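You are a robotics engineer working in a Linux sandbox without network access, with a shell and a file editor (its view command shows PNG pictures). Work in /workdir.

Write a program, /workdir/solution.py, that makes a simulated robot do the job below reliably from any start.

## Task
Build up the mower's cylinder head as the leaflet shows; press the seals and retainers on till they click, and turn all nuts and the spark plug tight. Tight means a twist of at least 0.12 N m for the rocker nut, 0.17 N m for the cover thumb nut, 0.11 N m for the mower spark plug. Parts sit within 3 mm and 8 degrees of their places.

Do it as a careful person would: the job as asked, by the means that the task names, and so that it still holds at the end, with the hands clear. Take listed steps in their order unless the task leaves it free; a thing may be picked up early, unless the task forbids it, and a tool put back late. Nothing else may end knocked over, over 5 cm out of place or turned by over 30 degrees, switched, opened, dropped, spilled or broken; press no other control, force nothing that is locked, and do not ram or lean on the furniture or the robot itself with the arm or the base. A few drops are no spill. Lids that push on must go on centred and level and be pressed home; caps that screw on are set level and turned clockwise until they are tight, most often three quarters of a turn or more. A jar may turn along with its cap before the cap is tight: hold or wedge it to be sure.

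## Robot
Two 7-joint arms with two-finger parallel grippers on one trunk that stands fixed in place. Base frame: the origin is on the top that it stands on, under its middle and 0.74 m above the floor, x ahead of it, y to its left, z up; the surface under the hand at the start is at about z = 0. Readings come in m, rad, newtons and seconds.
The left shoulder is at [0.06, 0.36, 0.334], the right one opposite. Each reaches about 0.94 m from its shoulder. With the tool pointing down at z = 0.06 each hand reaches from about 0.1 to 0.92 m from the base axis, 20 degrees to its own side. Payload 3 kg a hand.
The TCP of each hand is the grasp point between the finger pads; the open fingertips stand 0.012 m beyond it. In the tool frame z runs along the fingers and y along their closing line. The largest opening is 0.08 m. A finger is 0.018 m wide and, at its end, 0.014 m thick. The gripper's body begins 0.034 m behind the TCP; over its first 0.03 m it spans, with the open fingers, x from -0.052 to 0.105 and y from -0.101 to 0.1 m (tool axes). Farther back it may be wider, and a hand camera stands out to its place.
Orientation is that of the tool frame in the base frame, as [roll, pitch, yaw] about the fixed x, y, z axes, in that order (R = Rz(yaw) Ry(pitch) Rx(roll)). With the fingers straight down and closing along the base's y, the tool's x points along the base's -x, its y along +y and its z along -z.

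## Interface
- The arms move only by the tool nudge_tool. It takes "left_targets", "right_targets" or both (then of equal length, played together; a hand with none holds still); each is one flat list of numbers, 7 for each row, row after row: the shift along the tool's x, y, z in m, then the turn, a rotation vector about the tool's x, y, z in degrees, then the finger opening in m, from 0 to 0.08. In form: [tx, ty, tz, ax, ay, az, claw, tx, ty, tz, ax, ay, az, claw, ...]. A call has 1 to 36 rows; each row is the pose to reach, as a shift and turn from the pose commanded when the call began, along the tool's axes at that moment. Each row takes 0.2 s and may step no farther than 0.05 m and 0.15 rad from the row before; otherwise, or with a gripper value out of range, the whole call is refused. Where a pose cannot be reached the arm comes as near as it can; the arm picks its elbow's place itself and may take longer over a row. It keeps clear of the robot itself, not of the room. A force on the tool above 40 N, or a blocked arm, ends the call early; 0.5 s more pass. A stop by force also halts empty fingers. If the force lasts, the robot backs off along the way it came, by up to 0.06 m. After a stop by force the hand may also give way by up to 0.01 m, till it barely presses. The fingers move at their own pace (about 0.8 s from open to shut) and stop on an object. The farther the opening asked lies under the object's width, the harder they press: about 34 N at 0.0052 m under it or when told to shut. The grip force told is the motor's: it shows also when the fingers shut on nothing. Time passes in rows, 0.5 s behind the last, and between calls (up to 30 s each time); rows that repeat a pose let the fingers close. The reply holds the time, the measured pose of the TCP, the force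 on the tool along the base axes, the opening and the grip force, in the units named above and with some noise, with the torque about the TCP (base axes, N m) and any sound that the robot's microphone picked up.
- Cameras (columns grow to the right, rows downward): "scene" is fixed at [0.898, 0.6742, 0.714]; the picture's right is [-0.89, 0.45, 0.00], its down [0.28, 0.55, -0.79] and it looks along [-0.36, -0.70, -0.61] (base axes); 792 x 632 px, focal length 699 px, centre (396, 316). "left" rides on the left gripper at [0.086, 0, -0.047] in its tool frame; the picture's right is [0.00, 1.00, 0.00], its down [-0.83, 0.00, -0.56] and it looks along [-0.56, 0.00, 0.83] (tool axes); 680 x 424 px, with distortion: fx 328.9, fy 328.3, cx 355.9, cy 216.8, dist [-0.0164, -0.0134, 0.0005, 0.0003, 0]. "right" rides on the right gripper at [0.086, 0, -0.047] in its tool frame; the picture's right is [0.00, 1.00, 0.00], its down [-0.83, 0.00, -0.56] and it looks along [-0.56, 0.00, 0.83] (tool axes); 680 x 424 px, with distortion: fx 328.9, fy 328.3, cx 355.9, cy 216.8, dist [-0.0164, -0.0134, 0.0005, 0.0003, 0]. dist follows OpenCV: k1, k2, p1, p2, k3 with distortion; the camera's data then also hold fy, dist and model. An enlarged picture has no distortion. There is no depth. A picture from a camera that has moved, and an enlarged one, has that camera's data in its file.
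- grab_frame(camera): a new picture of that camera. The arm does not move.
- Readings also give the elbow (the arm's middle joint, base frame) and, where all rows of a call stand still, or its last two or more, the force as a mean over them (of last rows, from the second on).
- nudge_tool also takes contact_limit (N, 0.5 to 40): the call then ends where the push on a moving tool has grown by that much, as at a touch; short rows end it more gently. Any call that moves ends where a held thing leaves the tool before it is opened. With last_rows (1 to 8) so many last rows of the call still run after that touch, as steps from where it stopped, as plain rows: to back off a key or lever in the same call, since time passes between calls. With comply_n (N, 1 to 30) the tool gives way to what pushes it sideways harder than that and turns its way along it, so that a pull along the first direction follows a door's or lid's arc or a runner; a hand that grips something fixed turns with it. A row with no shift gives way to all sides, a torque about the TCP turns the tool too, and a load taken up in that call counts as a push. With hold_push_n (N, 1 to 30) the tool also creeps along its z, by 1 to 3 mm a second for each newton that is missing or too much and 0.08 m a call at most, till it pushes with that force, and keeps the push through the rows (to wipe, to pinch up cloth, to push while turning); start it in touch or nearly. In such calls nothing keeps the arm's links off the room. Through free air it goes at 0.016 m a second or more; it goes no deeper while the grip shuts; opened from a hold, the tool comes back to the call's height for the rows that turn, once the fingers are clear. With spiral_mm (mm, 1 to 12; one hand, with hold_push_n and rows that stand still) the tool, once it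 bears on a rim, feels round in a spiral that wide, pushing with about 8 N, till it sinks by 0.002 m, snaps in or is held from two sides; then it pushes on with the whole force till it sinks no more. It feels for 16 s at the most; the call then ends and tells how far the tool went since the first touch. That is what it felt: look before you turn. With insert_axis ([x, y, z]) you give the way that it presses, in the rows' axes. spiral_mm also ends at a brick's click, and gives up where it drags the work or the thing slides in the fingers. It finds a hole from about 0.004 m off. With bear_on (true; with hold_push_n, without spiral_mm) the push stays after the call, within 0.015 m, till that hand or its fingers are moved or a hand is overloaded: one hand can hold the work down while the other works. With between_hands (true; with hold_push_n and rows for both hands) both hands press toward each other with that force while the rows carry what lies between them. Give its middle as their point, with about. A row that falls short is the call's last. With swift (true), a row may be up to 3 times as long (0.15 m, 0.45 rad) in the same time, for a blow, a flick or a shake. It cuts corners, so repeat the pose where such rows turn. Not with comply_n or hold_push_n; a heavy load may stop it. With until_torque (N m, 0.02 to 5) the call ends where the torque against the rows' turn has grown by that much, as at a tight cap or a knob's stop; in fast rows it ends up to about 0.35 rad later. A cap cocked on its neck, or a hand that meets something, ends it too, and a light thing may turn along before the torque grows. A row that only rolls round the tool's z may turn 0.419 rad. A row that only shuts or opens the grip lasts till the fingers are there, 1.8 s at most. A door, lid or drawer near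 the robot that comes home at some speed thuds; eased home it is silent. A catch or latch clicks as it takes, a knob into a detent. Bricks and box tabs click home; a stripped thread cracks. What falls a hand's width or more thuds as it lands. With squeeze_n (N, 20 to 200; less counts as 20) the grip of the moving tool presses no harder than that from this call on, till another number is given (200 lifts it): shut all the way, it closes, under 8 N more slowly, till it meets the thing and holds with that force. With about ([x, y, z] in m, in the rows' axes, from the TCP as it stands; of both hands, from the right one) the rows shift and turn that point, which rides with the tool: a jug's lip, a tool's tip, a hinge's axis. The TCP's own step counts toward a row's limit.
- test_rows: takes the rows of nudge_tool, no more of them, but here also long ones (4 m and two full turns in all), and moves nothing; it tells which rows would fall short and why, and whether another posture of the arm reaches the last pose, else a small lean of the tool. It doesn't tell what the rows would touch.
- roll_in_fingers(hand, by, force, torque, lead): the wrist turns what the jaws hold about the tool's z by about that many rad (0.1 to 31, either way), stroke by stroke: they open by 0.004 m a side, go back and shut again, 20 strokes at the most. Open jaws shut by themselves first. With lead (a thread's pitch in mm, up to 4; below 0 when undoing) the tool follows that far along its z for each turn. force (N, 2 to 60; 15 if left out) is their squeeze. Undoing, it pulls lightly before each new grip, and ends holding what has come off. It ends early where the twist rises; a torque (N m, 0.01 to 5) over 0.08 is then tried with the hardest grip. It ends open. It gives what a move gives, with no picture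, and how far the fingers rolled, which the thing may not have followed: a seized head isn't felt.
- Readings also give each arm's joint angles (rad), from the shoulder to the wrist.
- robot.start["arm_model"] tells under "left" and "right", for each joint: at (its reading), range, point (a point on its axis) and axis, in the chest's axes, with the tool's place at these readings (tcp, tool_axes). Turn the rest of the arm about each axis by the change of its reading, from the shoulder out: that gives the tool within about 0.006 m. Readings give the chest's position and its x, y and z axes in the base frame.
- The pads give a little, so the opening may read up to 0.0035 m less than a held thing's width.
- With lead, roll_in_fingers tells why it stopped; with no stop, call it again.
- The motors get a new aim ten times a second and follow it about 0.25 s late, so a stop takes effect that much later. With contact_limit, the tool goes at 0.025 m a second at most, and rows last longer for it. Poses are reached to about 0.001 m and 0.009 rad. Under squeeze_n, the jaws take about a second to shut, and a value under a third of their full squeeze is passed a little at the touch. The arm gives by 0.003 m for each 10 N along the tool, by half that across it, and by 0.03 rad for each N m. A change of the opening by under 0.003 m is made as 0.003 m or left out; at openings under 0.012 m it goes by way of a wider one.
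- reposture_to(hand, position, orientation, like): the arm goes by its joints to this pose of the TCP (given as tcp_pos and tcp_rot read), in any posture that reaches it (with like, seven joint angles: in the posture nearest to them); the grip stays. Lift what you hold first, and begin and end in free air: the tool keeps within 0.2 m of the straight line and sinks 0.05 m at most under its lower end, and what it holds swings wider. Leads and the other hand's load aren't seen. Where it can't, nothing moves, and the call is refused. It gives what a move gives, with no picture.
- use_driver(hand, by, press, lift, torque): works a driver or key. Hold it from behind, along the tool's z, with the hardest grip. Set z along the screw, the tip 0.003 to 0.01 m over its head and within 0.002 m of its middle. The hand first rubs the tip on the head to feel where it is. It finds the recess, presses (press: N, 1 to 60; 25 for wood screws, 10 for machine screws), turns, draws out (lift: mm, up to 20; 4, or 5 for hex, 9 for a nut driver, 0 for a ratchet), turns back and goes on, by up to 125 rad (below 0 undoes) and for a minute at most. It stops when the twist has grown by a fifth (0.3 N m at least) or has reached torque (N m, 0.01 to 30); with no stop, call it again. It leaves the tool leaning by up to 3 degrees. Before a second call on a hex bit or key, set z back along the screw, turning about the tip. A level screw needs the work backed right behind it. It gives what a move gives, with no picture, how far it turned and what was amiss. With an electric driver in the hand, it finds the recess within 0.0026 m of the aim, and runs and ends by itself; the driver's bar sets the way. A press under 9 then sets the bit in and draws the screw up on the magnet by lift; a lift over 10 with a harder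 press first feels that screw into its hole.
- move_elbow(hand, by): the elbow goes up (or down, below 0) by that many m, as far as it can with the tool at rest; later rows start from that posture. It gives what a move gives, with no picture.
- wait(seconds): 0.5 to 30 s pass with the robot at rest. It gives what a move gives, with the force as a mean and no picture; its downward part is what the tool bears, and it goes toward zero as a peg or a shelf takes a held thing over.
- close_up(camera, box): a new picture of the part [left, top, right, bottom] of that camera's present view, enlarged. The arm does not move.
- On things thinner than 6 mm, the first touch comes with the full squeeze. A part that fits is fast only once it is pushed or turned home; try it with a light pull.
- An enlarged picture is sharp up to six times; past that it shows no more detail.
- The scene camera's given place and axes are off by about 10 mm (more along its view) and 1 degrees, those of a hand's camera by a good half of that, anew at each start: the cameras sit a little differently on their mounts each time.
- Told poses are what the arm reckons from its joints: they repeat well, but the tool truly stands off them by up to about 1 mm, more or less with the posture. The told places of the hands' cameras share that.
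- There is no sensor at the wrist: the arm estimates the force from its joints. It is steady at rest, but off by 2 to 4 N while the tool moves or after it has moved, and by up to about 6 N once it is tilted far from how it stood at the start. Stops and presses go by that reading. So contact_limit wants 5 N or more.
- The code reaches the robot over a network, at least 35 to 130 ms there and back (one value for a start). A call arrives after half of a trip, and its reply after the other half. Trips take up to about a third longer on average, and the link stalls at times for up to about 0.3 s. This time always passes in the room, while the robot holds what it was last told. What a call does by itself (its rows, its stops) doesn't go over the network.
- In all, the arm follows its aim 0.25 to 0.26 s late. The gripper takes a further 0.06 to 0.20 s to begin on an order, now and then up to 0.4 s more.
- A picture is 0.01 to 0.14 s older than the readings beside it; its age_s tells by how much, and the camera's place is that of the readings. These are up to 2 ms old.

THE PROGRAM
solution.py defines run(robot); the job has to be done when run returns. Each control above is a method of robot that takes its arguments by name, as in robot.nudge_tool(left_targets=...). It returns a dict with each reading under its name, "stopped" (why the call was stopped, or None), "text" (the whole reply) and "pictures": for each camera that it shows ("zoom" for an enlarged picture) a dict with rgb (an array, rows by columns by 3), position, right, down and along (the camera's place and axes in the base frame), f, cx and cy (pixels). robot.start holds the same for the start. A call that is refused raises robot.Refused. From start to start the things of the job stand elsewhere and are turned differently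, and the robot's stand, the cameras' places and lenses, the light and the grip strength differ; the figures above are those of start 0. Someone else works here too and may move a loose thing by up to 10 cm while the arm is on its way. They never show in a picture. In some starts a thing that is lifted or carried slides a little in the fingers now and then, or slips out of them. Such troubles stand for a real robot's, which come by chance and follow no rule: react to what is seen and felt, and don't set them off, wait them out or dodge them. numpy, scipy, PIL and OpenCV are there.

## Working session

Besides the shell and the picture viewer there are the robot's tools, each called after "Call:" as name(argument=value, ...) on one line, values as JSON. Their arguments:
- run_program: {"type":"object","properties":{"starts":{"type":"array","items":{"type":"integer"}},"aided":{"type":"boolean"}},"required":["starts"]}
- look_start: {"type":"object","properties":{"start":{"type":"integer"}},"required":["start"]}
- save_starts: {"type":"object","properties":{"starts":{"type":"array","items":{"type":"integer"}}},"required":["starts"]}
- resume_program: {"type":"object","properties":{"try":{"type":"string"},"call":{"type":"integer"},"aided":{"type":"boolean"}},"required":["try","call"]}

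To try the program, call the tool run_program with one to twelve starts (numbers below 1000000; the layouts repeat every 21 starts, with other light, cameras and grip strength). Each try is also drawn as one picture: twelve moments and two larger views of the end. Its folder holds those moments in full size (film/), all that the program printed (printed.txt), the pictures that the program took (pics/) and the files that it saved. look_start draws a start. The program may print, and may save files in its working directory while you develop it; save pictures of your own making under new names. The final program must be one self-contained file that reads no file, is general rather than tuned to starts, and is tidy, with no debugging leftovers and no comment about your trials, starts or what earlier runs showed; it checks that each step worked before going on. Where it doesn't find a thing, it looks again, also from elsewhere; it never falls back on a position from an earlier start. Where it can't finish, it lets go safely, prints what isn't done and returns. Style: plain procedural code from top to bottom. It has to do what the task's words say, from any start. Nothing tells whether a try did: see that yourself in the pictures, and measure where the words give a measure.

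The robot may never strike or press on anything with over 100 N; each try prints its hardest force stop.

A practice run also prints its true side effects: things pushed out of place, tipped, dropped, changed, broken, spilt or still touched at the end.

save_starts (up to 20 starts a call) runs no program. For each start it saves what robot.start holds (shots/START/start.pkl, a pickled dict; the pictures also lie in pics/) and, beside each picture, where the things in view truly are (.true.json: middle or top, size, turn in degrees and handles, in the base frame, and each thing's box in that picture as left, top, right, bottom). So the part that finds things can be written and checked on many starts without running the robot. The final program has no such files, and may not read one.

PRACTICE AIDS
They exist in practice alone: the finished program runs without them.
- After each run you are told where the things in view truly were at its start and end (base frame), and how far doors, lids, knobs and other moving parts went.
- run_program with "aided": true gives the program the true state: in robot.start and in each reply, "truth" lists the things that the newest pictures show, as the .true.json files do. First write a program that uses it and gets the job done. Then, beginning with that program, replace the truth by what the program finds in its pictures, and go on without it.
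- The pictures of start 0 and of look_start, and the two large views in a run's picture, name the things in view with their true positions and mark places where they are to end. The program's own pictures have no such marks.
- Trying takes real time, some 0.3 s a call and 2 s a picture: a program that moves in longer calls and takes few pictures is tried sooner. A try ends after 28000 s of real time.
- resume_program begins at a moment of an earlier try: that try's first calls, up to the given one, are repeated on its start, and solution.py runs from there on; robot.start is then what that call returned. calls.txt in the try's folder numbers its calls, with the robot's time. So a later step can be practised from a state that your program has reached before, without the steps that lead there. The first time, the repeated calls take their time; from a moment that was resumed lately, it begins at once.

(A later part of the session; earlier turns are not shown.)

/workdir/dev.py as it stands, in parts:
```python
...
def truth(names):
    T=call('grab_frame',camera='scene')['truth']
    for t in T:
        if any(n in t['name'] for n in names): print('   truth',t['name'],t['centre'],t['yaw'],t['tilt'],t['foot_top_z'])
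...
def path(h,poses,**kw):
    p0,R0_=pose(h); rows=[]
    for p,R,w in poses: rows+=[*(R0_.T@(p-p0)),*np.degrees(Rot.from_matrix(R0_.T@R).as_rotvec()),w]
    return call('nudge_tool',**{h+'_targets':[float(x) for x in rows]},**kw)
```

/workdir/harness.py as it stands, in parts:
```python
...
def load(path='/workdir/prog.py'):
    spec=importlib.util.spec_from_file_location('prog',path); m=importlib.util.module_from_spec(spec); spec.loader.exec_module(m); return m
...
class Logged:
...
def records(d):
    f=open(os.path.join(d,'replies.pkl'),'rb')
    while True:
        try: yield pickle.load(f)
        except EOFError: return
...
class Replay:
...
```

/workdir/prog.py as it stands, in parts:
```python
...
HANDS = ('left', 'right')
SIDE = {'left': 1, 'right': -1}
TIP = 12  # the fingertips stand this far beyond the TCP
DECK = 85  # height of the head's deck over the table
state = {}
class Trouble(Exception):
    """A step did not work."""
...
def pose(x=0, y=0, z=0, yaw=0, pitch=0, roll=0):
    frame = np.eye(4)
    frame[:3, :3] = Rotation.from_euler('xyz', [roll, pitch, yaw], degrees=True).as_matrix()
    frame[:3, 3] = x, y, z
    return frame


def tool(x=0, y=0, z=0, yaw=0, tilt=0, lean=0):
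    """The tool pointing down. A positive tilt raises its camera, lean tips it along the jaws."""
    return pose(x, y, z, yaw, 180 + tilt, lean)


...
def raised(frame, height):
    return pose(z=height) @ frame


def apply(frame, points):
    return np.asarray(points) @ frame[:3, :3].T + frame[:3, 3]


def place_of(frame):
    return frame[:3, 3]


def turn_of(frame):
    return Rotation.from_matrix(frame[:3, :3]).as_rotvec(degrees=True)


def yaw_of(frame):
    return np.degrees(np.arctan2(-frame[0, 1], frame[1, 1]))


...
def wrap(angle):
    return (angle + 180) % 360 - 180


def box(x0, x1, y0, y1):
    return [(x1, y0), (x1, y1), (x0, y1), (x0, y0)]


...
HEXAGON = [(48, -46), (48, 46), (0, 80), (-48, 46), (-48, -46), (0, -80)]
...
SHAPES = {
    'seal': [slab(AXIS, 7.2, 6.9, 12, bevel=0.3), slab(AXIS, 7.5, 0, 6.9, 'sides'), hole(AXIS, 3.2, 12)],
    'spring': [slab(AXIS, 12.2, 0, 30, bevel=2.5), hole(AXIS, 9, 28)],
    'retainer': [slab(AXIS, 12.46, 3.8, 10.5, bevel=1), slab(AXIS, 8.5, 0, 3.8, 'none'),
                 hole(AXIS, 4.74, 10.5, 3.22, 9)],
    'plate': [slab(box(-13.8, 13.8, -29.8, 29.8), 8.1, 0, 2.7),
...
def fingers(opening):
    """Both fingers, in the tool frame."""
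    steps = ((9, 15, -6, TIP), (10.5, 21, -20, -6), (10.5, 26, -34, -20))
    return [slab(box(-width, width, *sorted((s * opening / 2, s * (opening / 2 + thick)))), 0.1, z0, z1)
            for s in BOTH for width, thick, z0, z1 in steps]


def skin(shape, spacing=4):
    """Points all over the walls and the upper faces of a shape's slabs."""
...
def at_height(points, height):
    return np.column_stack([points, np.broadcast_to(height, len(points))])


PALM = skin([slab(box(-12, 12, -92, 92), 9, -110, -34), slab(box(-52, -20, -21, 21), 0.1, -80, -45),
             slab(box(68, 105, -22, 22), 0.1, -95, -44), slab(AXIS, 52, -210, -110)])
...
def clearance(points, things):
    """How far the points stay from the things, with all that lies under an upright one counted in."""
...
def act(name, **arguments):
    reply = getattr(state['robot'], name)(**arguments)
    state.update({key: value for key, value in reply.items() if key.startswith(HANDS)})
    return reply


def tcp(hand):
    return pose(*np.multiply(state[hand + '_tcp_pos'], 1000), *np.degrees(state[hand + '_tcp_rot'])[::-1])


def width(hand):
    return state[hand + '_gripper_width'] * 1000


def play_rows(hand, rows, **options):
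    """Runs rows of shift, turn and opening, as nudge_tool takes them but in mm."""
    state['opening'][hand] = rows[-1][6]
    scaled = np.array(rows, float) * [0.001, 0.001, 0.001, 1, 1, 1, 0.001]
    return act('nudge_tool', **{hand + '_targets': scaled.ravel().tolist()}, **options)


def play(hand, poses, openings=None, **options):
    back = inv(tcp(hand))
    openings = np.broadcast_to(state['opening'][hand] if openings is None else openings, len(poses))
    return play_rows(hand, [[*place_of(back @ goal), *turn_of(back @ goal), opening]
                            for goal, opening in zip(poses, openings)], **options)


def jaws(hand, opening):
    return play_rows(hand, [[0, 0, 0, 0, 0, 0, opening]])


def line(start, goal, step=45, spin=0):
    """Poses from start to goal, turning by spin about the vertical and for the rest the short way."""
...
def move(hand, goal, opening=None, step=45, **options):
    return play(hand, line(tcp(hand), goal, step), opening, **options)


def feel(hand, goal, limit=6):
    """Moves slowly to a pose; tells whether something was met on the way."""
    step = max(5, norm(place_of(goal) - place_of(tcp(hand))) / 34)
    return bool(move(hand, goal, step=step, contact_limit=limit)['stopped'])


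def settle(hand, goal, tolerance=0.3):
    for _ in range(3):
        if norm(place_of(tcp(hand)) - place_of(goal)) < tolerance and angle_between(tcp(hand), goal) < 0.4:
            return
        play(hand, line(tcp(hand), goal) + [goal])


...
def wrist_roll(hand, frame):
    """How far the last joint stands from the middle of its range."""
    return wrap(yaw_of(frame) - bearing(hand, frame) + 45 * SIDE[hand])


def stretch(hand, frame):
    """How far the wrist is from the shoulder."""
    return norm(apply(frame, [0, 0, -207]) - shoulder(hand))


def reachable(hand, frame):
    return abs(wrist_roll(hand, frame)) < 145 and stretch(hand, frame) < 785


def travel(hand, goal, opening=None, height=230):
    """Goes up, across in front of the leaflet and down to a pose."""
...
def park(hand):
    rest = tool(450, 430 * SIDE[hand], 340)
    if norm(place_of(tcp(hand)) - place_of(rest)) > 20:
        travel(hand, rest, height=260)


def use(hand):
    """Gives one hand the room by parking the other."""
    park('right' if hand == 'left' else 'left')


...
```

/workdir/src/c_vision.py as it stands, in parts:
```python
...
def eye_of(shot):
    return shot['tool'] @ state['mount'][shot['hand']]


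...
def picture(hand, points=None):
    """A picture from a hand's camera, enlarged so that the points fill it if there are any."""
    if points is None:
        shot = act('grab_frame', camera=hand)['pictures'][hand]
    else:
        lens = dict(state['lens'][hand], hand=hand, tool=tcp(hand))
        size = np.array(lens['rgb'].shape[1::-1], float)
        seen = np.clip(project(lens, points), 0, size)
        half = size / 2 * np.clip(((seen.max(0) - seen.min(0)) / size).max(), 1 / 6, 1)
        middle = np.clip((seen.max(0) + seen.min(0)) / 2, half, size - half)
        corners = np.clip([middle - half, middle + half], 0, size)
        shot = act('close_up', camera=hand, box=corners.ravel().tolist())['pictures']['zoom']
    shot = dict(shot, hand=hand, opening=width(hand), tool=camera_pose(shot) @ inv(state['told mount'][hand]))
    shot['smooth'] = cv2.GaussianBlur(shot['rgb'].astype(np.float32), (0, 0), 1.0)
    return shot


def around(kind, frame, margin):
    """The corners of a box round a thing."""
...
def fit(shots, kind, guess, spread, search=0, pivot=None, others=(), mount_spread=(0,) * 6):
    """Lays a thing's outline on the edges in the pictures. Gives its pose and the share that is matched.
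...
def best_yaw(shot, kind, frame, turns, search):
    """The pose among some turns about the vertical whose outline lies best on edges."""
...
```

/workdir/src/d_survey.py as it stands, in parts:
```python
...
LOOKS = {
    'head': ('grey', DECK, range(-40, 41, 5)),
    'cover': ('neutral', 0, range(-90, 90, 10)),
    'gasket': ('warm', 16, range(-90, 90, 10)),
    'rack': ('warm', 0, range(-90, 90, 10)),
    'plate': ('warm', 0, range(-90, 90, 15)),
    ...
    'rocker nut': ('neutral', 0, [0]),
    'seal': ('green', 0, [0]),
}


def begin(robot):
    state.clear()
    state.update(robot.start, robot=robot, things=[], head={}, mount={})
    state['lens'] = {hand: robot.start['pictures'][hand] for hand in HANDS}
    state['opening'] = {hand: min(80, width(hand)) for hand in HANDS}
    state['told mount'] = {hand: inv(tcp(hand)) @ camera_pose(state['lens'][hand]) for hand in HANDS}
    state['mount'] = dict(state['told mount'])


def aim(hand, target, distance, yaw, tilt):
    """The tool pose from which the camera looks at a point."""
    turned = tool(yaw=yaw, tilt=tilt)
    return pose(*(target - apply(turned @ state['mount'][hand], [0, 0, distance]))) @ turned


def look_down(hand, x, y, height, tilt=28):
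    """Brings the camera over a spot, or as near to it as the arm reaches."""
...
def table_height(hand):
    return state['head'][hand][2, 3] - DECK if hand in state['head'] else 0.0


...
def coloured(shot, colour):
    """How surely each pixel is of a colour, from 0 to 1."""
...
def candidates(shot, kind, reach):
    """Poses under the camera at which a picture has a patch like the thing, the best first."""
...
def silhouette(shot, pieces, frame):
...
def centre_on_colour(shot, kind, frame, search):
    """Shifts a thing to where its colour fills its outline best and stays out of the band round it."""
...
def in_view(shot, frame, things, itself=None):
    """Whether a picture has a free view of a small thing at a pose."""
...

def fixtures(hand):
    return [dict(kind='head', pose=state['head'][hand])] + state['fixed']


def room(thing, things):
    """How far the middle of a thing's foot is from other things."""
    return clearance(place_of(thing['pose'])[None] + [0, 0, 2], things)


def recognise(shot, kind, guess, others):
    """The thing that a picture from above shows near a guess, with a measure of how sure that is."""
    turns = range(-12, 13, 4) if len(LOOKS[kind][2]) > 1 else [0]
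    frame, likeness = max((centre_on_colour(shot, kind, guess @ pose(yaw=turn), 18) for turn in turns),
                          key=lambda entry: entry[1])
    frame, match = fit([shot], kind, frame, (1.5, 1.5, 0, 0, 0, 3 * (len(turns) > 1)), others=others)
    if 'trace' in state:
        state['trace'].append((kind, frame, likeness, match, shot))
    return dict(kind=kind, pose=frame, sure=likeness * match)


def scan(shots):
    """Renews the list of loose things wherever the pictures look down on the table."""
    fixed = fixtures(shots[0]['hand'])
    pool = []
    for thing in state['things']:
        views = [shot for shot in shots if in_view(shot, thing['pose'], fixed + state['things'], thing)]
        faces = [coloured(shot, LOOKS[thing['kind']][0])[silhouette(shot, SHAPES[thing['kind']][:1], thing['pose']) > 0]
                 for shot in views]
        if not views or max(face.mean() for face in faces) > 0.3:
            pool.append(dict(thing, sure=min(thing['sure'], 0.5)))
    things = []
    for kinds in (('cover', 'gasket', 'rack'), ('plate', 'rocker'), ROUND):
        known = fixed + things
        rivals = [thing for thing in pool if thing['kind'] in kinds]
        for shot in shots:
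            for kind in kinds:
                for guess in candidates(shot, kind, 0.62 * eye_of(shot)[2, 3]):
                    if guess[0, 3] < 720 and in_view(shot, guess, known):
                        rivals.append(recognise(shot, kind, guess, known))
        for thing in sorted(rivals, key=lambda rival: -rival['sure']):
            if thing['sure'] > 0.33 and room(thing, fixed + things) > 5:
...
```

View /workdir/pics/a.png

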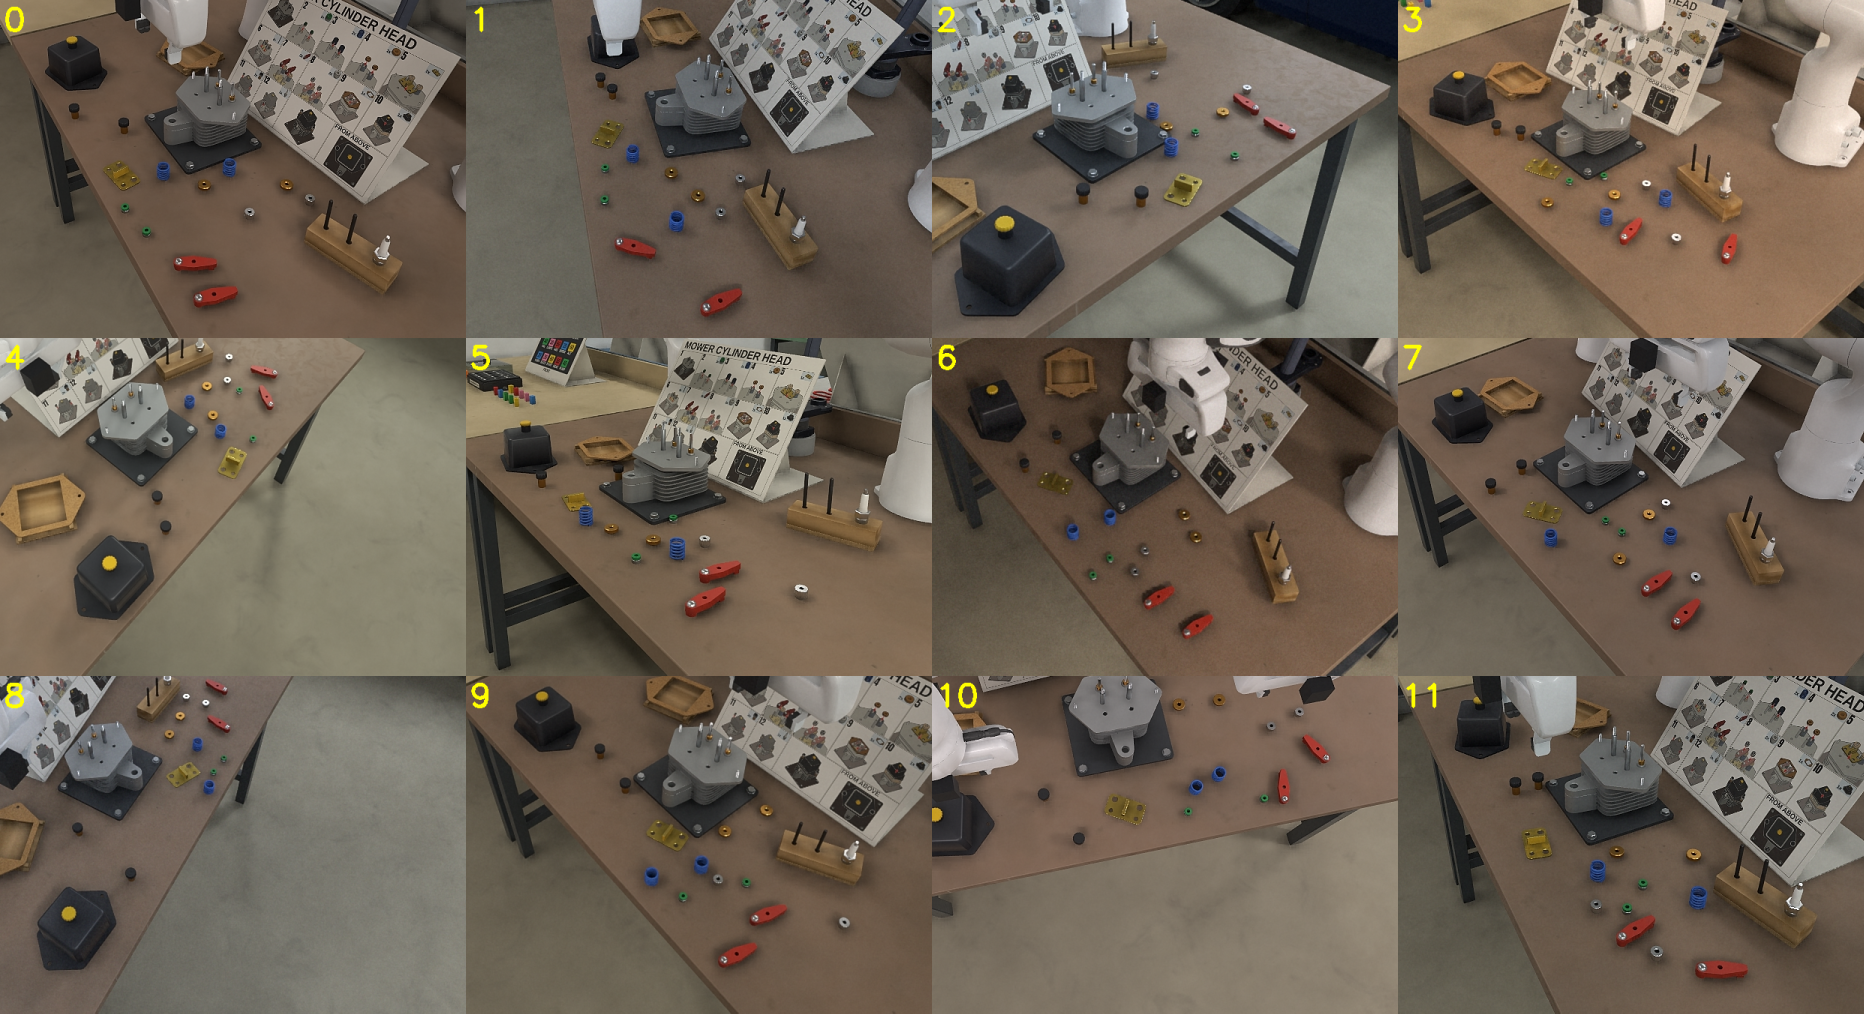

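```bash
cd /workdir; python3 - <<'E'
import re
p='src/d_survey.py'; s=open(p).read()
s=s.replace("""    'seal': ('green', 0, [0]),
}
""","""    'seal': ('green', 0, [0]),
}
ROUND = ('spring', 'retainer', 'thumb nut', 'rocker nut', 'seal')
SOCKETS = [('pushrod', -49.5, 8), ('pushrod', -8.7, 8), ('plug', 44.3, 26)]  # along the rack, and foot height
""")
s=s.replace("state.update(robot.start, robot=robot, things=[], head={}, mount={})","state.update(robot.start, robot=robot, things=[], fitted=[], fixed=[], head={}, sockets=list(SOCKETS))")
s=s[:s.index("def fixtures(hand):")]+'''def fixtures(hand):
    """The head with what is fitted to it, and the other things that stay where they are."""
    head = state['head'][hand]
    return ([dict(kind='head', pose=head)] + state['fixed']
            + [dict(kind=kind, pose=head @ seat) for kind, seat in state['fitted']])


def obstacles(hand, *apart):
    return [thing for thing in fixtures(hand) + state['things'] if not any(thing is other for other in apart)]


def distance(one, other):
    return norm(place_of(one['pose'])[:2] - place_of(other['pose'])[:2])


def room(frame, things):
    """How far the middle of a thing's foot is from other things."""
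    return clearance(place_of(frame)[None] + [0, 0, 2], things)


def recognise(shot, kind, guess, others):
    """The thing that a picture from above shows near a guess, with a measure of how sure that is."""
    turns = range(-12, 13, 4) if len(LOOKS[kind][2]) > 1 else [0]
    frame, likeness = max((centre_on_colour(shot, kind, guess @ pose(yaw=turn), 18) for turn in turns),
                          key=lambda entry: entry[1])
    frame, match = fit([shot], kind, frame, (1.5, 1.5, 0, 0, 0, 3 * (len(turns) > 1)), others=others)
    if kind == 'rack':
        plug = pose(0, *SOCKETS[-1][1:])
        frame = max((frame, frame @ pose(yaw=180)), key=lambda rack: np.sum(
            shot['tint'][..., 2] * silhouette(shot, SHAPES['plug'], rack @ plug)))
    return dict(kind=kind, pose=frame, sure=likeness * match)


def belongings(thing):
    """What goes with a thing: the rack's load and the gasket's board."""
    if thing['kind'] == 'rack':
        return [dict(kind=socket[0], pose=thing['pose'] @ pose(0, *socket[1:]), socket=socket)
                for socket in state['sockets']]
    if thing['kind'] == 'gasket':
        return [dict(kind='board', pose=raised(thing['pose'], -LOOKS['gasket'][1]))]
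    return []


def scan(shots):
    """Renews the list of loose things wherever the pictures look down on the table."""
    fixed = fixtures(shots[0]['hand'])
    pool = []
    for thing in (thing for thing in state['things'] if thing['kind'] in LOOKS):
        views = [shot for shot in shots if in_view(shot, thing['pose'], fixed + state['things'], thing)]
        faces = [coloured(shot, LOOKS[thing['kind']][0])[silhouette(shot, SHAPES[thing['kind']][:1], thing['pose']) > 0]
                 for shot in views]
        if not views or max(face.mean() for face in faces) > 0.3:
            pool.append(dict(thing, sure=min(thing['sure'], 0.5)))
    things = []
    for kinds in (('cover', 'gasket', 'rack'), ('plate', 'rocker'), ROUND):
        known = fixed + things
        rivals = [thing for thing in pool if thing['kind'] in kinds]
        for shot in shots:
            for kind in (kind for kind in kinds if kind in state['wanted']):
                for guess in candidates(shot, kind, 0.62 * eye_of(shot)[2, 3]):
                    if guess[0, 3] < 720 and in_view(shot, guess, known) and room(guess, known) > 0:
                        rivals.append(recognise(shot, kind, guess, known))
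        for thing in sorted(rivals, key=lambda rival: -rival['sure']):
            if thing['sure'] > 0.33 and room(thing['pose'], fixed + things) > 5:
                things += [thing] + belongings(thing)
    state['things'] = things
    note('scan', ' '.join('%s(%.0f,%.0f)' % (t['kind'], *t['pose'][:2, 3]) for t in things))  #dev


def find_head():
    """Looks down from high up until the head is seen. Gives its pose and that picture."""
    for x, y in ((430, 0), (480, 150), (480, -100)):
        look_down('left', x, y, 500, 32)
        shot = picture('left')
        fits = [fit([shot], 'head', guess, (8, 8, 0, 0, 0, 4), 8) for guess in candidates(shot, 'head', 260)[:2]]
        head, match = max(fits, key=lambda entry: entry[1], default=(None, 0))
        note('head', match)  #dev
        if match > 0.5:
            return head, shot
    raise Trouble('the cylinder head is not to be seen')


def calibrate(hand, head):
    """Views the head from all round, to learn where it is for this arm and how the camera sits."""
    marks = apply(head, np.vstack([at_height(HEXAGON, 0) * 1.25, [(110, 0, -25)], at_height(box(-30, 0, -30, 30), 50)]))
    shots = []
    for reach, yaw, tilt in ((260, 0, 34), (185, 0, 0), (190, 45, 10), (185, -50, 3), (230, -100, 20), (185, -150, 5)):
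        travel(hand, aim(hand, place_of(head) + [10, 0, 0], reach, yaw * SIDE[hand], tilt), 80, height=200)
        act('wait', seconds=0.5)
        shots.append(picture(hand, marks))
    for search in (15, 3):
        head, match = fit(shots, 'head', head, (10, 10, 5, 0, 0, 3), search, mount_spread=(5, 5, 5, 0.7, 0.7, 0.7))
    note('calibrated', hand, head[:3, 3], yaw_of(head), match)  #dev
    if match < 0.6:
        raise Trouble('the head could not be measured with the %s camera' % hand)
    state['head'][hand] = head


def find_leaflet(shot):
    """The leaflet stands behind the head, leaning back."""
    foot = state['head']['left'] @ pose(-120, 0, -DECK)
    foot[1, 3] = 0
    frame = best_yaw(shot, 'leaflet', foot @ pose(pitch=63), range(-16, 17, 2), 90)
    frame = fit([shot], 'leaflet', frame, (40, 40, 0, 0, 0, 0), 90, pivot=foot)[0]
    frame, match = fit([shot], 'leaflet', frame, (5, 5, 0, 0, 2, 2), pivot=pose(*place_of(frame), yaw_of(frame)))
    note('leaflet', frame[:3, 3], yaw_of(frame), match)  #dev
    return dict(kind='leaflet', pose=frame)


def overview(hand, shift=0):
    """Pictures of one arm's half of the table."""
    use(hand)
    shots = []
    for x, y in ((380, 290), (540, 230)):
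        look_down(hand, x + abs(shift) / 2, state['head'][hand][1, 3] + (y + shift) * SIDE[hand], 440)
        shots.append(picture(hand))
    return shots


def survey():
    """Measures the head with both arms and lists the things on the table."""
    use('left')
    head, first = find_head()
    shots = []
    for hand in ('right', 'left'):
        use(hand)
        calibrate(hand, head)
        shots += overview(hand)
    state['fixed'].append(find_leaflet(first))
    scan(shots)
'''
open(p,'w').write(s)
p='src/c_vision.py'; s=open(p).read()
s=s.replace("""    shot['smooth'] = cv2""","""    shot['call'] = state['robot'].n  #dev
    shot['smooth'] = cv2""")
open(p,'w').write(s)
p='src/b_motion.py'; s=open(p).read()
s=s.replace("""    state.update({key: value for key, value in reply.items() if key.startswith(HANDS)})
""","""    state.update({key: value for key, value in reply.items() if key.startswith(HANDS)})
    if reply.get('heard') or reply.get('stopped') and 'contact_limit' not in arguments: note('  !', name, reply.get('heard'), reply.get('stopped'))  #dev
""")
s=s.replace('''def use(hand):
    """Gives one hand the room by parking the other."""
    park('right' if hand == 'left' else 'left')''','''def other_hand(hand):
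    return 'right' if hand == 'left' else 'left'


def use(hand):
    """Gives one hand the room by parking the other."""
    park(other_hand(hand))''')
open(p,'w').write(s)
E
cat > src/e_fetch.py <<'E'


# ---------------------------------------------------------------- taking parts

# grip: height of the TCP over the part's foot. width: what the jaws read on it. The others are heights
# of the foot over the deck: where it can first touch, where the hand gets it, and where it belongs.
PARTS = {
    'seal': dict(grip=16, width=13.8, entry=44, rest=8, seat=6),
    'spring': dict(grip=30, width=24, entry=44, rest=0, seat=0),
    'retainer': dict(grip=16, width=23.5, entry=44, rest=28, seat=27),
    'plate': dict(grip=25, width=5.3, entry=61, rest=6.5, seat=0),
    'pushrod': dict(grip=90, width=5.3, entry=3, rest=-50.5, seat=-50.5),
    'rocker': dict(grip=17, width=20.6, entry=61, rest=39, seat=39),
    'rocker nut': dict(grip=17.5, width=16.8, entry=61, rest=60, seat=54),
    'gasket': dict(grip=12.5, width=10.9, entry=20, rest=23, seat=0),
    'cover': dict(grip=93, width=25.2, entry=18, rest=4, seat=4),
    'thumb nut': dict(grip=34, width=21.3, entry=17, rest=14.5, seat=8),
    'plug': dict(grip=48, width=11.9, entry=-24.6, rest=-29.3, seat=-35.3),
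}
TURNED = ('plate', 'rocker', 'gasket', 'cover')  # parts whose turn about the vertical matters
PLUG_TILT = 35  # the hand leans away from the cover while it holds the plug


def grips(kind, awkward):
    """Tool poses in a part's frame, each with a cost. Awkward ones only serve to move it aside."""
    height = PARTS[kind]['grip']
    if kind == 'gasket':
        return [(tool(54 * strip, along, height, 90 * s), abs(along) / 4 + 2 * (strip != s))
                for strip in BOTH for s in BOTH for along in ((0, 12, -12, 24, -24) if awkward else (0,))]
    yaws = (0, 180) if kind in ('plate', 'rocker') else range(-180, 180, 10)
    if kind == 'cover' and not awkward:
        return [(tool(z=height, yaw=yaw), abs(abs(yaw) - 90) / 10) for yaw in yaws]
    if not awkward:
        return [(tool(z=height, yaw=yaw, tilt=PLUG_TILT * (kind == 'plug')), 0) for yaw in yaws]
    return [(tool(z=height - 7 + rise, yaw=yaw, tilt=tilt) @ pose(aside, 0, -7), abs(tilt) / 8 + abs(aside) + rise)
            for yaw in yaws for tilt in (0, 15, -15, 30, -30, 45) for aside in (0, 4, -4) for rise in (0, 2, 4)]


def gripper_room(frame, opening, things):
    """How far the open gripper at a pose stays from things; nothing if it would be on the table."""
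    points = apply(frame, np.vstack([skin(fingers(opening)), PALM]))
    return clearance(points, things) * (points[:, 2].min() > 1)


def plan_grip(hand, thing, awkward=False, apart=()):
    """The best way to take a thing: the tool's pose in its frame and the opening, or None."""
    kind, frame = thing['kind'], thing['pose']
    others = [other for other in obstacles(hand, thing, *apart)
              if (distance(other, thing) < 320 or other['kind'] == 'leaflet')
              and not (other['kind'] == 'board' and kind == 'gasket')]
    options = [(cost + abs(wrist_roll(hand, frame @ grip)) / 60, grip) for grip, cost in grips(kind, awkward)
               if reachable(hand, frame @ grip)]
    best, least = None, np.inf
    for cost, grip in sorted(options, key=lambda option: option[0]):
        for margin, extra in ((13, 0), (7, 3)):
            if cost + extra < least:
                opening = PARTS[kind]['width'] + margin
                gap = gripper_room(frame @ grip, opening, others)
                if gap > (1.5 if awkward else 2.5) and cost + extra + max(0, 9 - gap) < least:
                    best, least = (grip, opening), cost + extra + max(0, 9 - gap)
    return best


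def within_reach(hand, thing):
    return stretch(hand, tool(*place_of(thing['pose']) + [0, 0, PARTS[thing['kind']]['grip']])) < 775


def forget(thing):
    state['things'] = [other for other in state['things'] if other is not thing]


def look_at(hand, thing):
    """Looks at a thing from straight above. Gives it with its exact pose, or None if it is not there."""
    kind = thing['kind']
    use(hand)
    look_down(hand, *place_of(thing['pose'])[:2] + [35 * ('socket' in thing), 0], 330)
    scan([picture(hand)])
    near = [other for other in state['things'] if other['kind'] == kind and distance(other, thing) < 30]
    if not near:
        return None
    thing = min(near, key=lambda other: distance(other, thing))
    shot = picture(hand, around(kind, thing['pose'], 12))
    spread = (2, 2, 0.3, *[1.5 * ('socket' in thing)] * 2, 3 * (kind in TURNED))
    fits = [fit([shot], kind, thing['pose'] @ pose(yaw=turn), spread, 6, others=obstacles(hand, thing))
            for turn in ((0, 180) if kind in ('plate', 'rocker') else (0,))]
    frame, match = max(fits, key=lambda entry: entry[1])
    seen('above', shot, kind, frame, match, obstacles(hand, thing), thing['pose'], [f[1] for f in fits])  #dev
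    if match < 0.4:
        forget(thing)
        return None
    thing.update(pose=frame, shot=shot, spread=spread)
    return thing


def carrying_height(kind):
    """A height of the TCP at which a part clears the head and all that is on it."""
    covered = any(fitted == 'cover' for fitted, _ in state['fitted'])
    return DECK + (101 if covered else 69) + PARTS[kind]['grip'] + 18


def check_grip(hand, kind):
    if abs(width(hand) - PARTS[kind]['width']) > 2.6:
        raise Trouble('the %s is not in the hand' % kind)


def take(hand, thing, grip, opening):
    """Takes a thing that was just looked at and lifts it. Gives its pose in the tool frame."""
    kind, frame, others = thing['kind'], thing['pose'], obstacles(hand, thing)
    travel(hand, raised(frame @ grip, 50), opening, carrying_height('thumb nut'))
    shot = picture(hand, around(kind, frame, 10))
    if in_view(shot, frame, others) or 'socket' in thing:
        there, match = fit([shot], kind, frame, thing['spread'], 4, others=others)
        seen('before', shot, kind, there, match, others, frame)  #dev
        if match < 0.35 or norm(place_of(there) - place_of(frame)) > 4:
            raise Trouble('the %s is no longer where it was' % kind)
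        frame = fit([thing['shot'], shot], kind, frame, np.add(thing['spread'], [0, 0, 1, 0, 0, 0]), 2, others=others)[0]
        note('both', place_of(frame) - place_of(thing['pose']), place_of(frame))  #dev
    goal = frame @ grip
    move(hand, raised(goal, 28))
    if feel(hand, goal, 8) and feel(hand, goal, 8):
        raise Trouble('something is in the way of the %s' % kind)
    settle(hand, goal)
    jaws(hand, 0)
    note('shut', kind, width(hand), state[hand + '_grasp_force'], place_of(inv(goal) @ tcp(hand)))  #dev
    check_grip(hand, kind)
    held = inv(tcp(hand)) @ frame
    held[1, 3] = inv(grip)[1, 3]
    if kind not in TURNED:
        held = held @ pose(yaw=yaw_of(grip))
    forget(thing)
    if 'socket' in thing:
        state['sockets'].remove(thing['socket'])
    state['fixed'] += [other for other in state['things'] if other['kind'] == 'board' and kind == 'gasket']
    move(hand, raised(tcp(hand), 45), step=15)
    return look_in_hand(hand, kind, held)


def look_in_hand(hand, kind, held):
    """Measures how a part lies in the fingers."""
    check_grip(hand, kind)
    shot = picture(hand, around(kind, tcp(hand) @ held, 8))
    pivot = shot['tool'] @ pose(z=6)
    frame, match = fit([shot], kind, shot['tool'] @ held, (0.5, 0.5, 1, 0.5, 1.5, 1.5 * (kind in TURNED)), 3, pivot)
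    seen('in hand', shot, kind, frame, match, (), shot['tool'] @ held, turn_of(inv(shot['tool'] @ held) @ frame))  #dev
    if match < 0.3:
        raise Trouble('the %s does not lie in the hand as it should' % kind)
    return inv(shot['tool']) @ frame


def free_place(hand, kind, held, next_hand):
    """A pose on the table near the hand where it can stand a part, with room to take it again."""
    things, body = obstacles(hand), skin(SHAPES[kind])
    spots = np.mgrid[380:631:25, -550:551:25].reshape(2, -1).T
    for x, y in sorted(spots, key=lambda spot: norm(spot - place_of(tcp(hand))[:2])):
        for turn in (0, 45, -45, 90, -90):
            frame = pose(x, y, table_height(hand), yaw_of(tcp(hand) @ held) + turn)
            thing = dict(kind=kind, pose=frame)
            if not within_reach(next_hand, thing) or clearance(apply(frame, body), things) < 30:
                break
            if (reachable(hand, frame @ inv(held)) and gripper_room(raised(frame @ inv(held), 2), 40, things) > 12
                    and plan_grip(next_hand, thing)):
                return frame
    raise Trouble('there is no free place for the %s' % kind)


def put_down(hand, kind, held, next_hand):
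    """Stands a part on the table and lets go of it."""
    frame = free_place(hand, kind, held, next_hand)
    note('put down', kind, place_of(frame))  #dev
    travel(hand, raised(frame, 12) @ inv(held), height=carrying_height(kind))
    feel(hand, raised(frame, -2) @ inv(held))
    jaws(hand, PARTS[kind]['width'] + 13)
    move(hand, raised(tcp(hand), 60))
    state['things'].append(dict(kind=kind, pose=frame, sure=0.5))


def make_room(thing, next_hand):
    """Moves a part to where a hand can take it well, or else the part that is in the way."""
    neighbours = sorted((other for other in obstacles(next_hand, thing) if 'sure' in other
                         and other['kind'] in PARTS and distance(other, thing) < 260), key=lambda o: distance(o, thing))
    in_the_way = [other for other in neighbours if plan_grip(next_hand, thing, apart=[other])]
    for mover in in_the_way + [thing] + neighbours[:2]:
        for hand in sorted(HANDS, key=lambda hand: -SIDE[hand] * mover['pose'][1, 3]):
            if mover['kind'] not in ('gasket', 'pushrod', 'plug') and plan_grip(hand, mover, True):
                note('make room', mover['kind'], hand)  #dev
                mover = look_at(hand, mover)
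                plan = mover and plan_grip(hand, mover, True)
                if plan:
                    put_down(hand, mover['kind'], take(hand, mover, *plan), next_hand if mover['kind'] == thing['kind'] else hand)
                return
    raise Trouble('there is no way to get hold of the %s' % thing['kind'])


def fetch(hand, kind):
    """Finds a part of a kind and takes it. Gives its pose in the tool frame."""
    shifts = [0, -130, 130]
    for _ in range(8):
        known = [thing for thing in state['things'] if thing['kind'] == kind]
        if not known and not shifts:
            break
        if not known:
            shift = shifts.pop(0)
            scan(overview(other_hand(hand), shift) + overview(hand, shift))
            continue
        known.sort(key=lambda thing: (plan_grip(hand, thing) is None, -SIDE[hand] * thing['pose'][1, 3]))
        thing = look_at(hand, known[0]) if within_reach(hand, known[0]) else known[0]
        if thing is not None:
            plan = within_reach(hand, thing) and 'shot' in thing and plan_grip(hand, thing)
            if plan:
                note('plan', kind, yaw_of(thing['pose'] @ plan[0]), plan[1])  #dev
                return take(hand, thing, *plan)
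            make_room(thing, hand)
    raise Trouble('no %s is to be found' % kind)
E
cat > src/f_fit.py <<'E'


# ---------------------------------------------------------------- fitting parts

# In the leaflet's order: the part, the hand, its place on the head, and the tool's yaw there.
STEPS = (
    [(kind, 'left', -30, 26 * s, 0) for kind in ('seal', 'spring', 'retainer') for s in BOTH]
    + [('plate', 'left', 12, 0, 0)]
    + [(kind, 'left', u, 26 * s, 0) for kind, u in (('pushrod', 24), ('rocker', 0), ('rocker nut', 0)) for s in BOTH]
    + [('gasket', 'right', 0, 0, 90), ('cover', 'right', 0, 0, 90), ('thumb nut', 'right', 0, -80, 90),
       ('thumb nut', 'left', 0, 80, -90), ('plug', 'left', 94, 0, 0)])

PRESSED = {'seal': 9, 'retainer': 12}  # the opening at which the fingertips bear on them

# Height of the TCP, yaws at which a stroke begins and ends, opening between strokes, twist in N m.
THREADS = {
    'rocker nut': dict(height=72.5, begin=45, end=-243, opening=26, twist=0.12),
    'thumb nut': dict(height=46, begin=35, end=-35, opening=29, twist=0.17),
    'plug': dict(height=18, begin=50, end=-40, opening=20, twist=0.11),
}
PITCH = 1.0


def foot_height(hand, held):
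    return (inv(state['head'][hand]) @ tcp(hand) @ held)[2, 3]


def lower(hand, kind, held):
    """Lowers a part from over its place until it rests, feeling for the hole where it catches."""
    rest = PARTS[kind]['rest']
    for attempt in range(6):
        met = feel(hand, raised(tcp(hand), rest - 2 - foot_height(hand, held)))
        note('lowered', kind, foot_height(hand, held), met, state[hand + '_ft_force'])  #dev
        check_grip(hand, kind)
        if foot_height(hand, held) < rest + 2.2:
            return
        if attempt % 2:
            down = tcp(hand)[2, :3] * -1
            before = tcp(hand)  #dev
            play_rows(hand, [[0] * 7] * 3, hold_push_n=8, spiral_mm=3, insert_axis=down.tolist())
            note('spiral', foot_height(hand, held), place_of(tcp(hand)) - place_of(before))  #dev
            if foot_height(hand, held) < rest + 2.2:
                return
    raise Trouble('the %s does not go down onto its place' % kind)


def press(hand, kind, seat):
    """Pushes a seal or a retainer down its stem with the fingertips until it clicks."""
    top = max(piece['top'] for piece in SHAPES[kind])
    over = seat @ tool(z=top + TIP + 8)
    for _ in range(3):
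        move(hand, over)
        jaws(hand, PRESSED[kind])
        settle(hand, over)
        feel(hand, raised(over, -12))
        note('touch', kind, (inv(seat) @ tcp(hand))[2, 3] - top - TIP)  #dev
        for _ in range(14):
            reply = play_rows(hand, [[0, 0, 1.6, 0, 0, 0, PRESSED[kind]]] * 2)
            clicked = 'snap' in str(reply.get('heard'))
            if clicked or reply['stopped'] or state[hand + '_ft_force'][2] > 34:
                break
        note('pressed', clicked, (inv(seat) @ tcp(hand))[2, 3] - top - TIP, state[hand + '_ft_force'])  #dev
        move(hand, raised(over, 12), step=10)
        if clicked:
            return
    raise Trouble('the %s did not click' % kind)


def start_thread(hand, kind, held, axis):
    """Turns a nut or the plug in the hand until a light pull shows that its thread has taken."""
    for attempt in range(3):
        start = tcp(hand)
        sweep = 96 if kind == 'rocker nut' else 35
        play(hand, [axis @ pose(yaw=-turn) @ inv(axis) @ start for turn in np.linspace(0, sweep, sweep // 8 + 2)[1:]])
        turned = tcp(hand)
        fast = feel(hand, raised(turned, 8), 7)
        note('pull', fast, place_of(tcp(hand)) - place_of(turned), state[hand + '_ft_force'])  #dev
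        if fast:
            return
        settle(hand, raised(start, 5))
        lower(hand, kind, held)
    raise Trouble('the thread of the %s does not take' % kind)


def stroke(hand, kind, axis, measure=False):
    """Grips, turns clockwise, lets go and turns back. Can give the twist that the grip held at the end."""
    thread = THREADS[kind]
    tilt = PLUG_TILT * (kind == 'plug')
    start = axis @ tool(z=thread['height'], yaw=thread['begin'], tilt=tilt)
    settle(hand, start, 0.7)
    sweep = thread['begin'] - thread['end']
    turns = np.linspace(0, sweep, int(np.ceil(sweep / (8.4 if tilt else 24))) + 1)
    down = np.array([np.sin(np.radians(tilt)) * -1, 0, np.cos(np.radians(tilt))])
    there = [[0, 0, 0, *(down * turn), 0] for turn in turns]
    back = [[0, 0, 0, *(down * turn), thread['opening']] for turn in turns[::-1]]
    if not measure:
        play_rows(hand, there + back)
        return 0.0
    play_rows(hand, there + there[-1:] * 3)
    wound, gripped = state[hand + '_moment'][2], width(hand)
    play_rows(hand, [[0, 0, 0, 0, 0, 0, thread['opening']]] * 3)
    twist = wound - state[hand + '_moment'][2]
    note('twist', twist, wound, gripped, state['robot'].truth(kind))  #dev
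    play_rows(hand, [[0, 0, 0, *(down * (turn - sweep)), thread['opening']] for turn in turns[-2::-1]])
    return twist


def screw(hand, kind, axis):
    """Runs a nut or the plug down its thread."""
    thread, part = THREADS[kind], PARTS[kind]
    jaws(hand, thread['opening'])
    tilt = PLUG_TILT * (kind == 'plug')
    start = axis @ tool(z=thread['height'], yaw=thread['begin'], tilt=tilt)
    play(hand, line(tcp(hand), start, spin=wrist_roll(hand, start) - wrist_roll(hand, tcp(hand))))
    needed = (part['rest'] - part['seat']) / PITCH * 360 / (thread['begin'] - thread['end'])
    tight = 0
    for count in range(int(1.5 * needed) + 4):
        tight = tight + 1 if stroke(hand, kind, axis, count > 0.7 * needed) > 0.8 * thread['twist'] else 0
        if tight == 3:
            break
    note('screwed', kind, count, tight)  #dev


def confirm(hand, kind, seat):
    """Backs off and looks whether a part sits in its place."""
    settle(hand, raised(tcp(hand), 55), 2)
    shot = picture(hand, around(kind, seat, 12))
    frame, match = fit([shot], kind, seat, (0.7, 0.7, 3, 2, 2, 3 * (kind in TURNED)), 4, others=fixtures(hand))
    error = inv(seat) @ frame
    seen('seated', shot, kind, frame, match, fixtures(hand), seat, turn_of(error))  #dev
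    return match > 0.35 and norm(place_of(error)) < 2.5 and norm(turn_of(error)) < 6


def fit_part(kind, hand, u, v, yaw):
    part = PARTS[kind]
    held = fetch(hand, kind)
    axis = state['head'][hand] @ pose(u, v, 0, yaw)
    turns = [0] if kind in ('plate', 'rocker') else [0, 180] if kind in TURNED else [yaw]
    seat = min((state['head'][hand] @ pose(u, v, part['seat'], turn) for turn in turns),
               key=lambda seat: abs(wrap(yaw_of(seat @ inv(held)) - yaw_of(axis))))
    hover = raised(seat, part['entry'] + 3 - part['seat'])
    travel(hand, raised(hover, 10) @ inv(held), height=carrying_height(kind))
    held = look_in_hand(hand, kind, held)
    settle(hand, hover @ inv(held))
    note('hover', place_of(inv(hover) @ tcp(hand) @ held), place_of(held))  #dev
    if kind != 'gasket':
        lower(hand, kind, held)
    if kind in THREADS:
        start_thread(hand, kind, held, axis)
        screw(hand, kind, axis)
    else:
        jaws(hand, part['width'] + (13 if kind in ('gasket', 'cover') else 8.5))
    if kind in PRESSED:
        press(hand, kind, seat)
    good = confirm(hand, kind, seat)
    note('DONE' if good else 'DOUBT', kind, state['robot'].truth(kind))  #dev
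    state['fitted'].append((kind, inv(state['head'][hand]) @ seat))


def let_go(hand):
    jaws(hand, min(80, width(hand) + 12))
    move(hand, raised(tcp(hand), max(0, 230 - tcp(hand)[2, 3])))


def run(robot):
    begin(robot)
    state['wanted'] = {'rack'} | {step[0] for step in STEPS}
    survey()
    for index, step in enumerate(STEPS):
        state['wanted'] = {'rack'} | {later[0] for later in STEPS[index:]}
        note('STEP', *step)  #dev
        for _ in range(3):
            try:
                fit_part(*step)
                break
            except Trouble as trouble:
                note('TROUBLE', trouble, state['robot'].truth(step[0], True))  #dev
                picture(step[1])  #dev
                act('grab_frame', camera='scene')  #dev
                note('  truth', state['robot'].truth(step[0], True))  #dev
                for hand in HANDS:
                    let_go(hand)
        else:
            print('Not done:', step[0])
    for hand in HANDS:
        park(hand)
E
cat >> harness.py <<'E'
NAMES={'seal':'stem seal','spring':'valve spring','retainer':'spring retainer','plate':'guide plate','rocker':'rocker arm','rocker nut':'rocker nut','pushrod':'pushrod','gasket':'cork gasket','cover':'rocker cover','thumb nut':'cover thumb nut','plug':'spark plug'}
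def _truth(s,kind,every=False):
    return [([round(c*1000) for c in t['centre']],t['yaw'],t['tilt'],[round(c*1000) for c in t['foot_top_z']]) for t in s.last.get('truth') or [] if NAMES[kind] in t['name'] and (every or t['centre'][2]>.06)]
Logged.truth=_truth; Replay.truth=_truth
def fmt(x):
    if isinstance(x,np.ndarray): return '['+' '.join(f'{v:.1f}' for v in x.ravel())+']'
    if isinstance(x,(float,np.floating)): return f'{x:.2f}'
    if isinstance(x,list) and x and isinstance(x[0],(float,np.floating)): return '['+' '.join(f'{v:.2f}' for v in x)+']'
    return str(x)
def attach(P,robot,log='log.txt',fits='fits.pkl'):
    f=open(log,'w'); g=open(fits,'wb'); t0=time.time()
    def note(*a): f.write(f'{robot.n:4d} {robot.clock:6.0f} {time.time()-t0:5.0f} '+' '.join(fmt(x) for x in a)+'\n'); f.flush()
    def seen(tag,shot,kind,frame,match,others,guess,extra=''):
        note(tag,kind,match,frame[:3,3]-guess[:3,3],extra)
        pickle.dump(dict(tag=tag,kind=kind,frame=frame,match=match,guess=guess,others=[dict(kind=o['kind'],pose=o['pose']) for o in others],mount=dict(P.state['mount']),head=dict(P.state['head']),shot={k:v for k,v in shot.items() if k in('hand','opening','tool','call','f','fy','cx','cy','dist')}),g); g.flush()
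    P.note=note; P.seen=seen
def fits(P,d):
    """the logged fits of a run, with their pictures"""
    F=[]; g=open(os.path.join(d,'fits.pkl'),'rb')
    while True:
        try: F.append(pickle.load(g))
        except EOFError: break
    want={f['shot']['call'] for f in F}; pics={}; n=0
    for name,kw,r in records(d):
        if name=='start' or 'refused' in r: continue
        n+=1
        if n in want: pics[n]=list(r['pictures'].values())[0]['rgb']
    for f in F: f['png']=pics[f['shot']['call']]; f['dir']=d
    return F
def shot_of(P,f):
    s=dict(f['shot']); s['rgb']=cv2.imdecode(f['png'],1); s['smooth']=cv2.GaussianBlur(s['rgb'].astype(np.float32),(0,0),1.); P.state['mount']=dict(f['mount']); P.state['head']=f['head']; return s
E
cat > devrun.py <<'E'
import sys; sys.path.insert(0,'/workdir')
import harness, shutil
def run(robot):
    shutil.copy('/workdir/prog.py','prog.py'); P=harness.load('prog.py'); robot=harness.Logged(robot); harness.attach(P,robot); P.run(robot)
E
cat > build.sh <<'E'
#!/bin/sh
cd /workdir; cat src/[a-z]_*.py > prog.py; cp devrun.py solution.py; python3 -m pyflakes prog.py 2>/dev/null | grep -v "'note'\|'seen'"; python3 -c "import prog"
E
chmod +x build.sh; ./build.sh; tail -c 200 src/b_motion.py | cat -A | tail -5; python3 -c "import pyflakes" 
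```

```text
def use(hand):$
    """Gives one hand the room by parking the other."""$
    park(other_hand(hand))$
$
$Traceback (most recent call last):
  File "<string>", line 1, in <module>
    import pyflakes
ModuleNotFoundError: No module named 'pyflakes'
```

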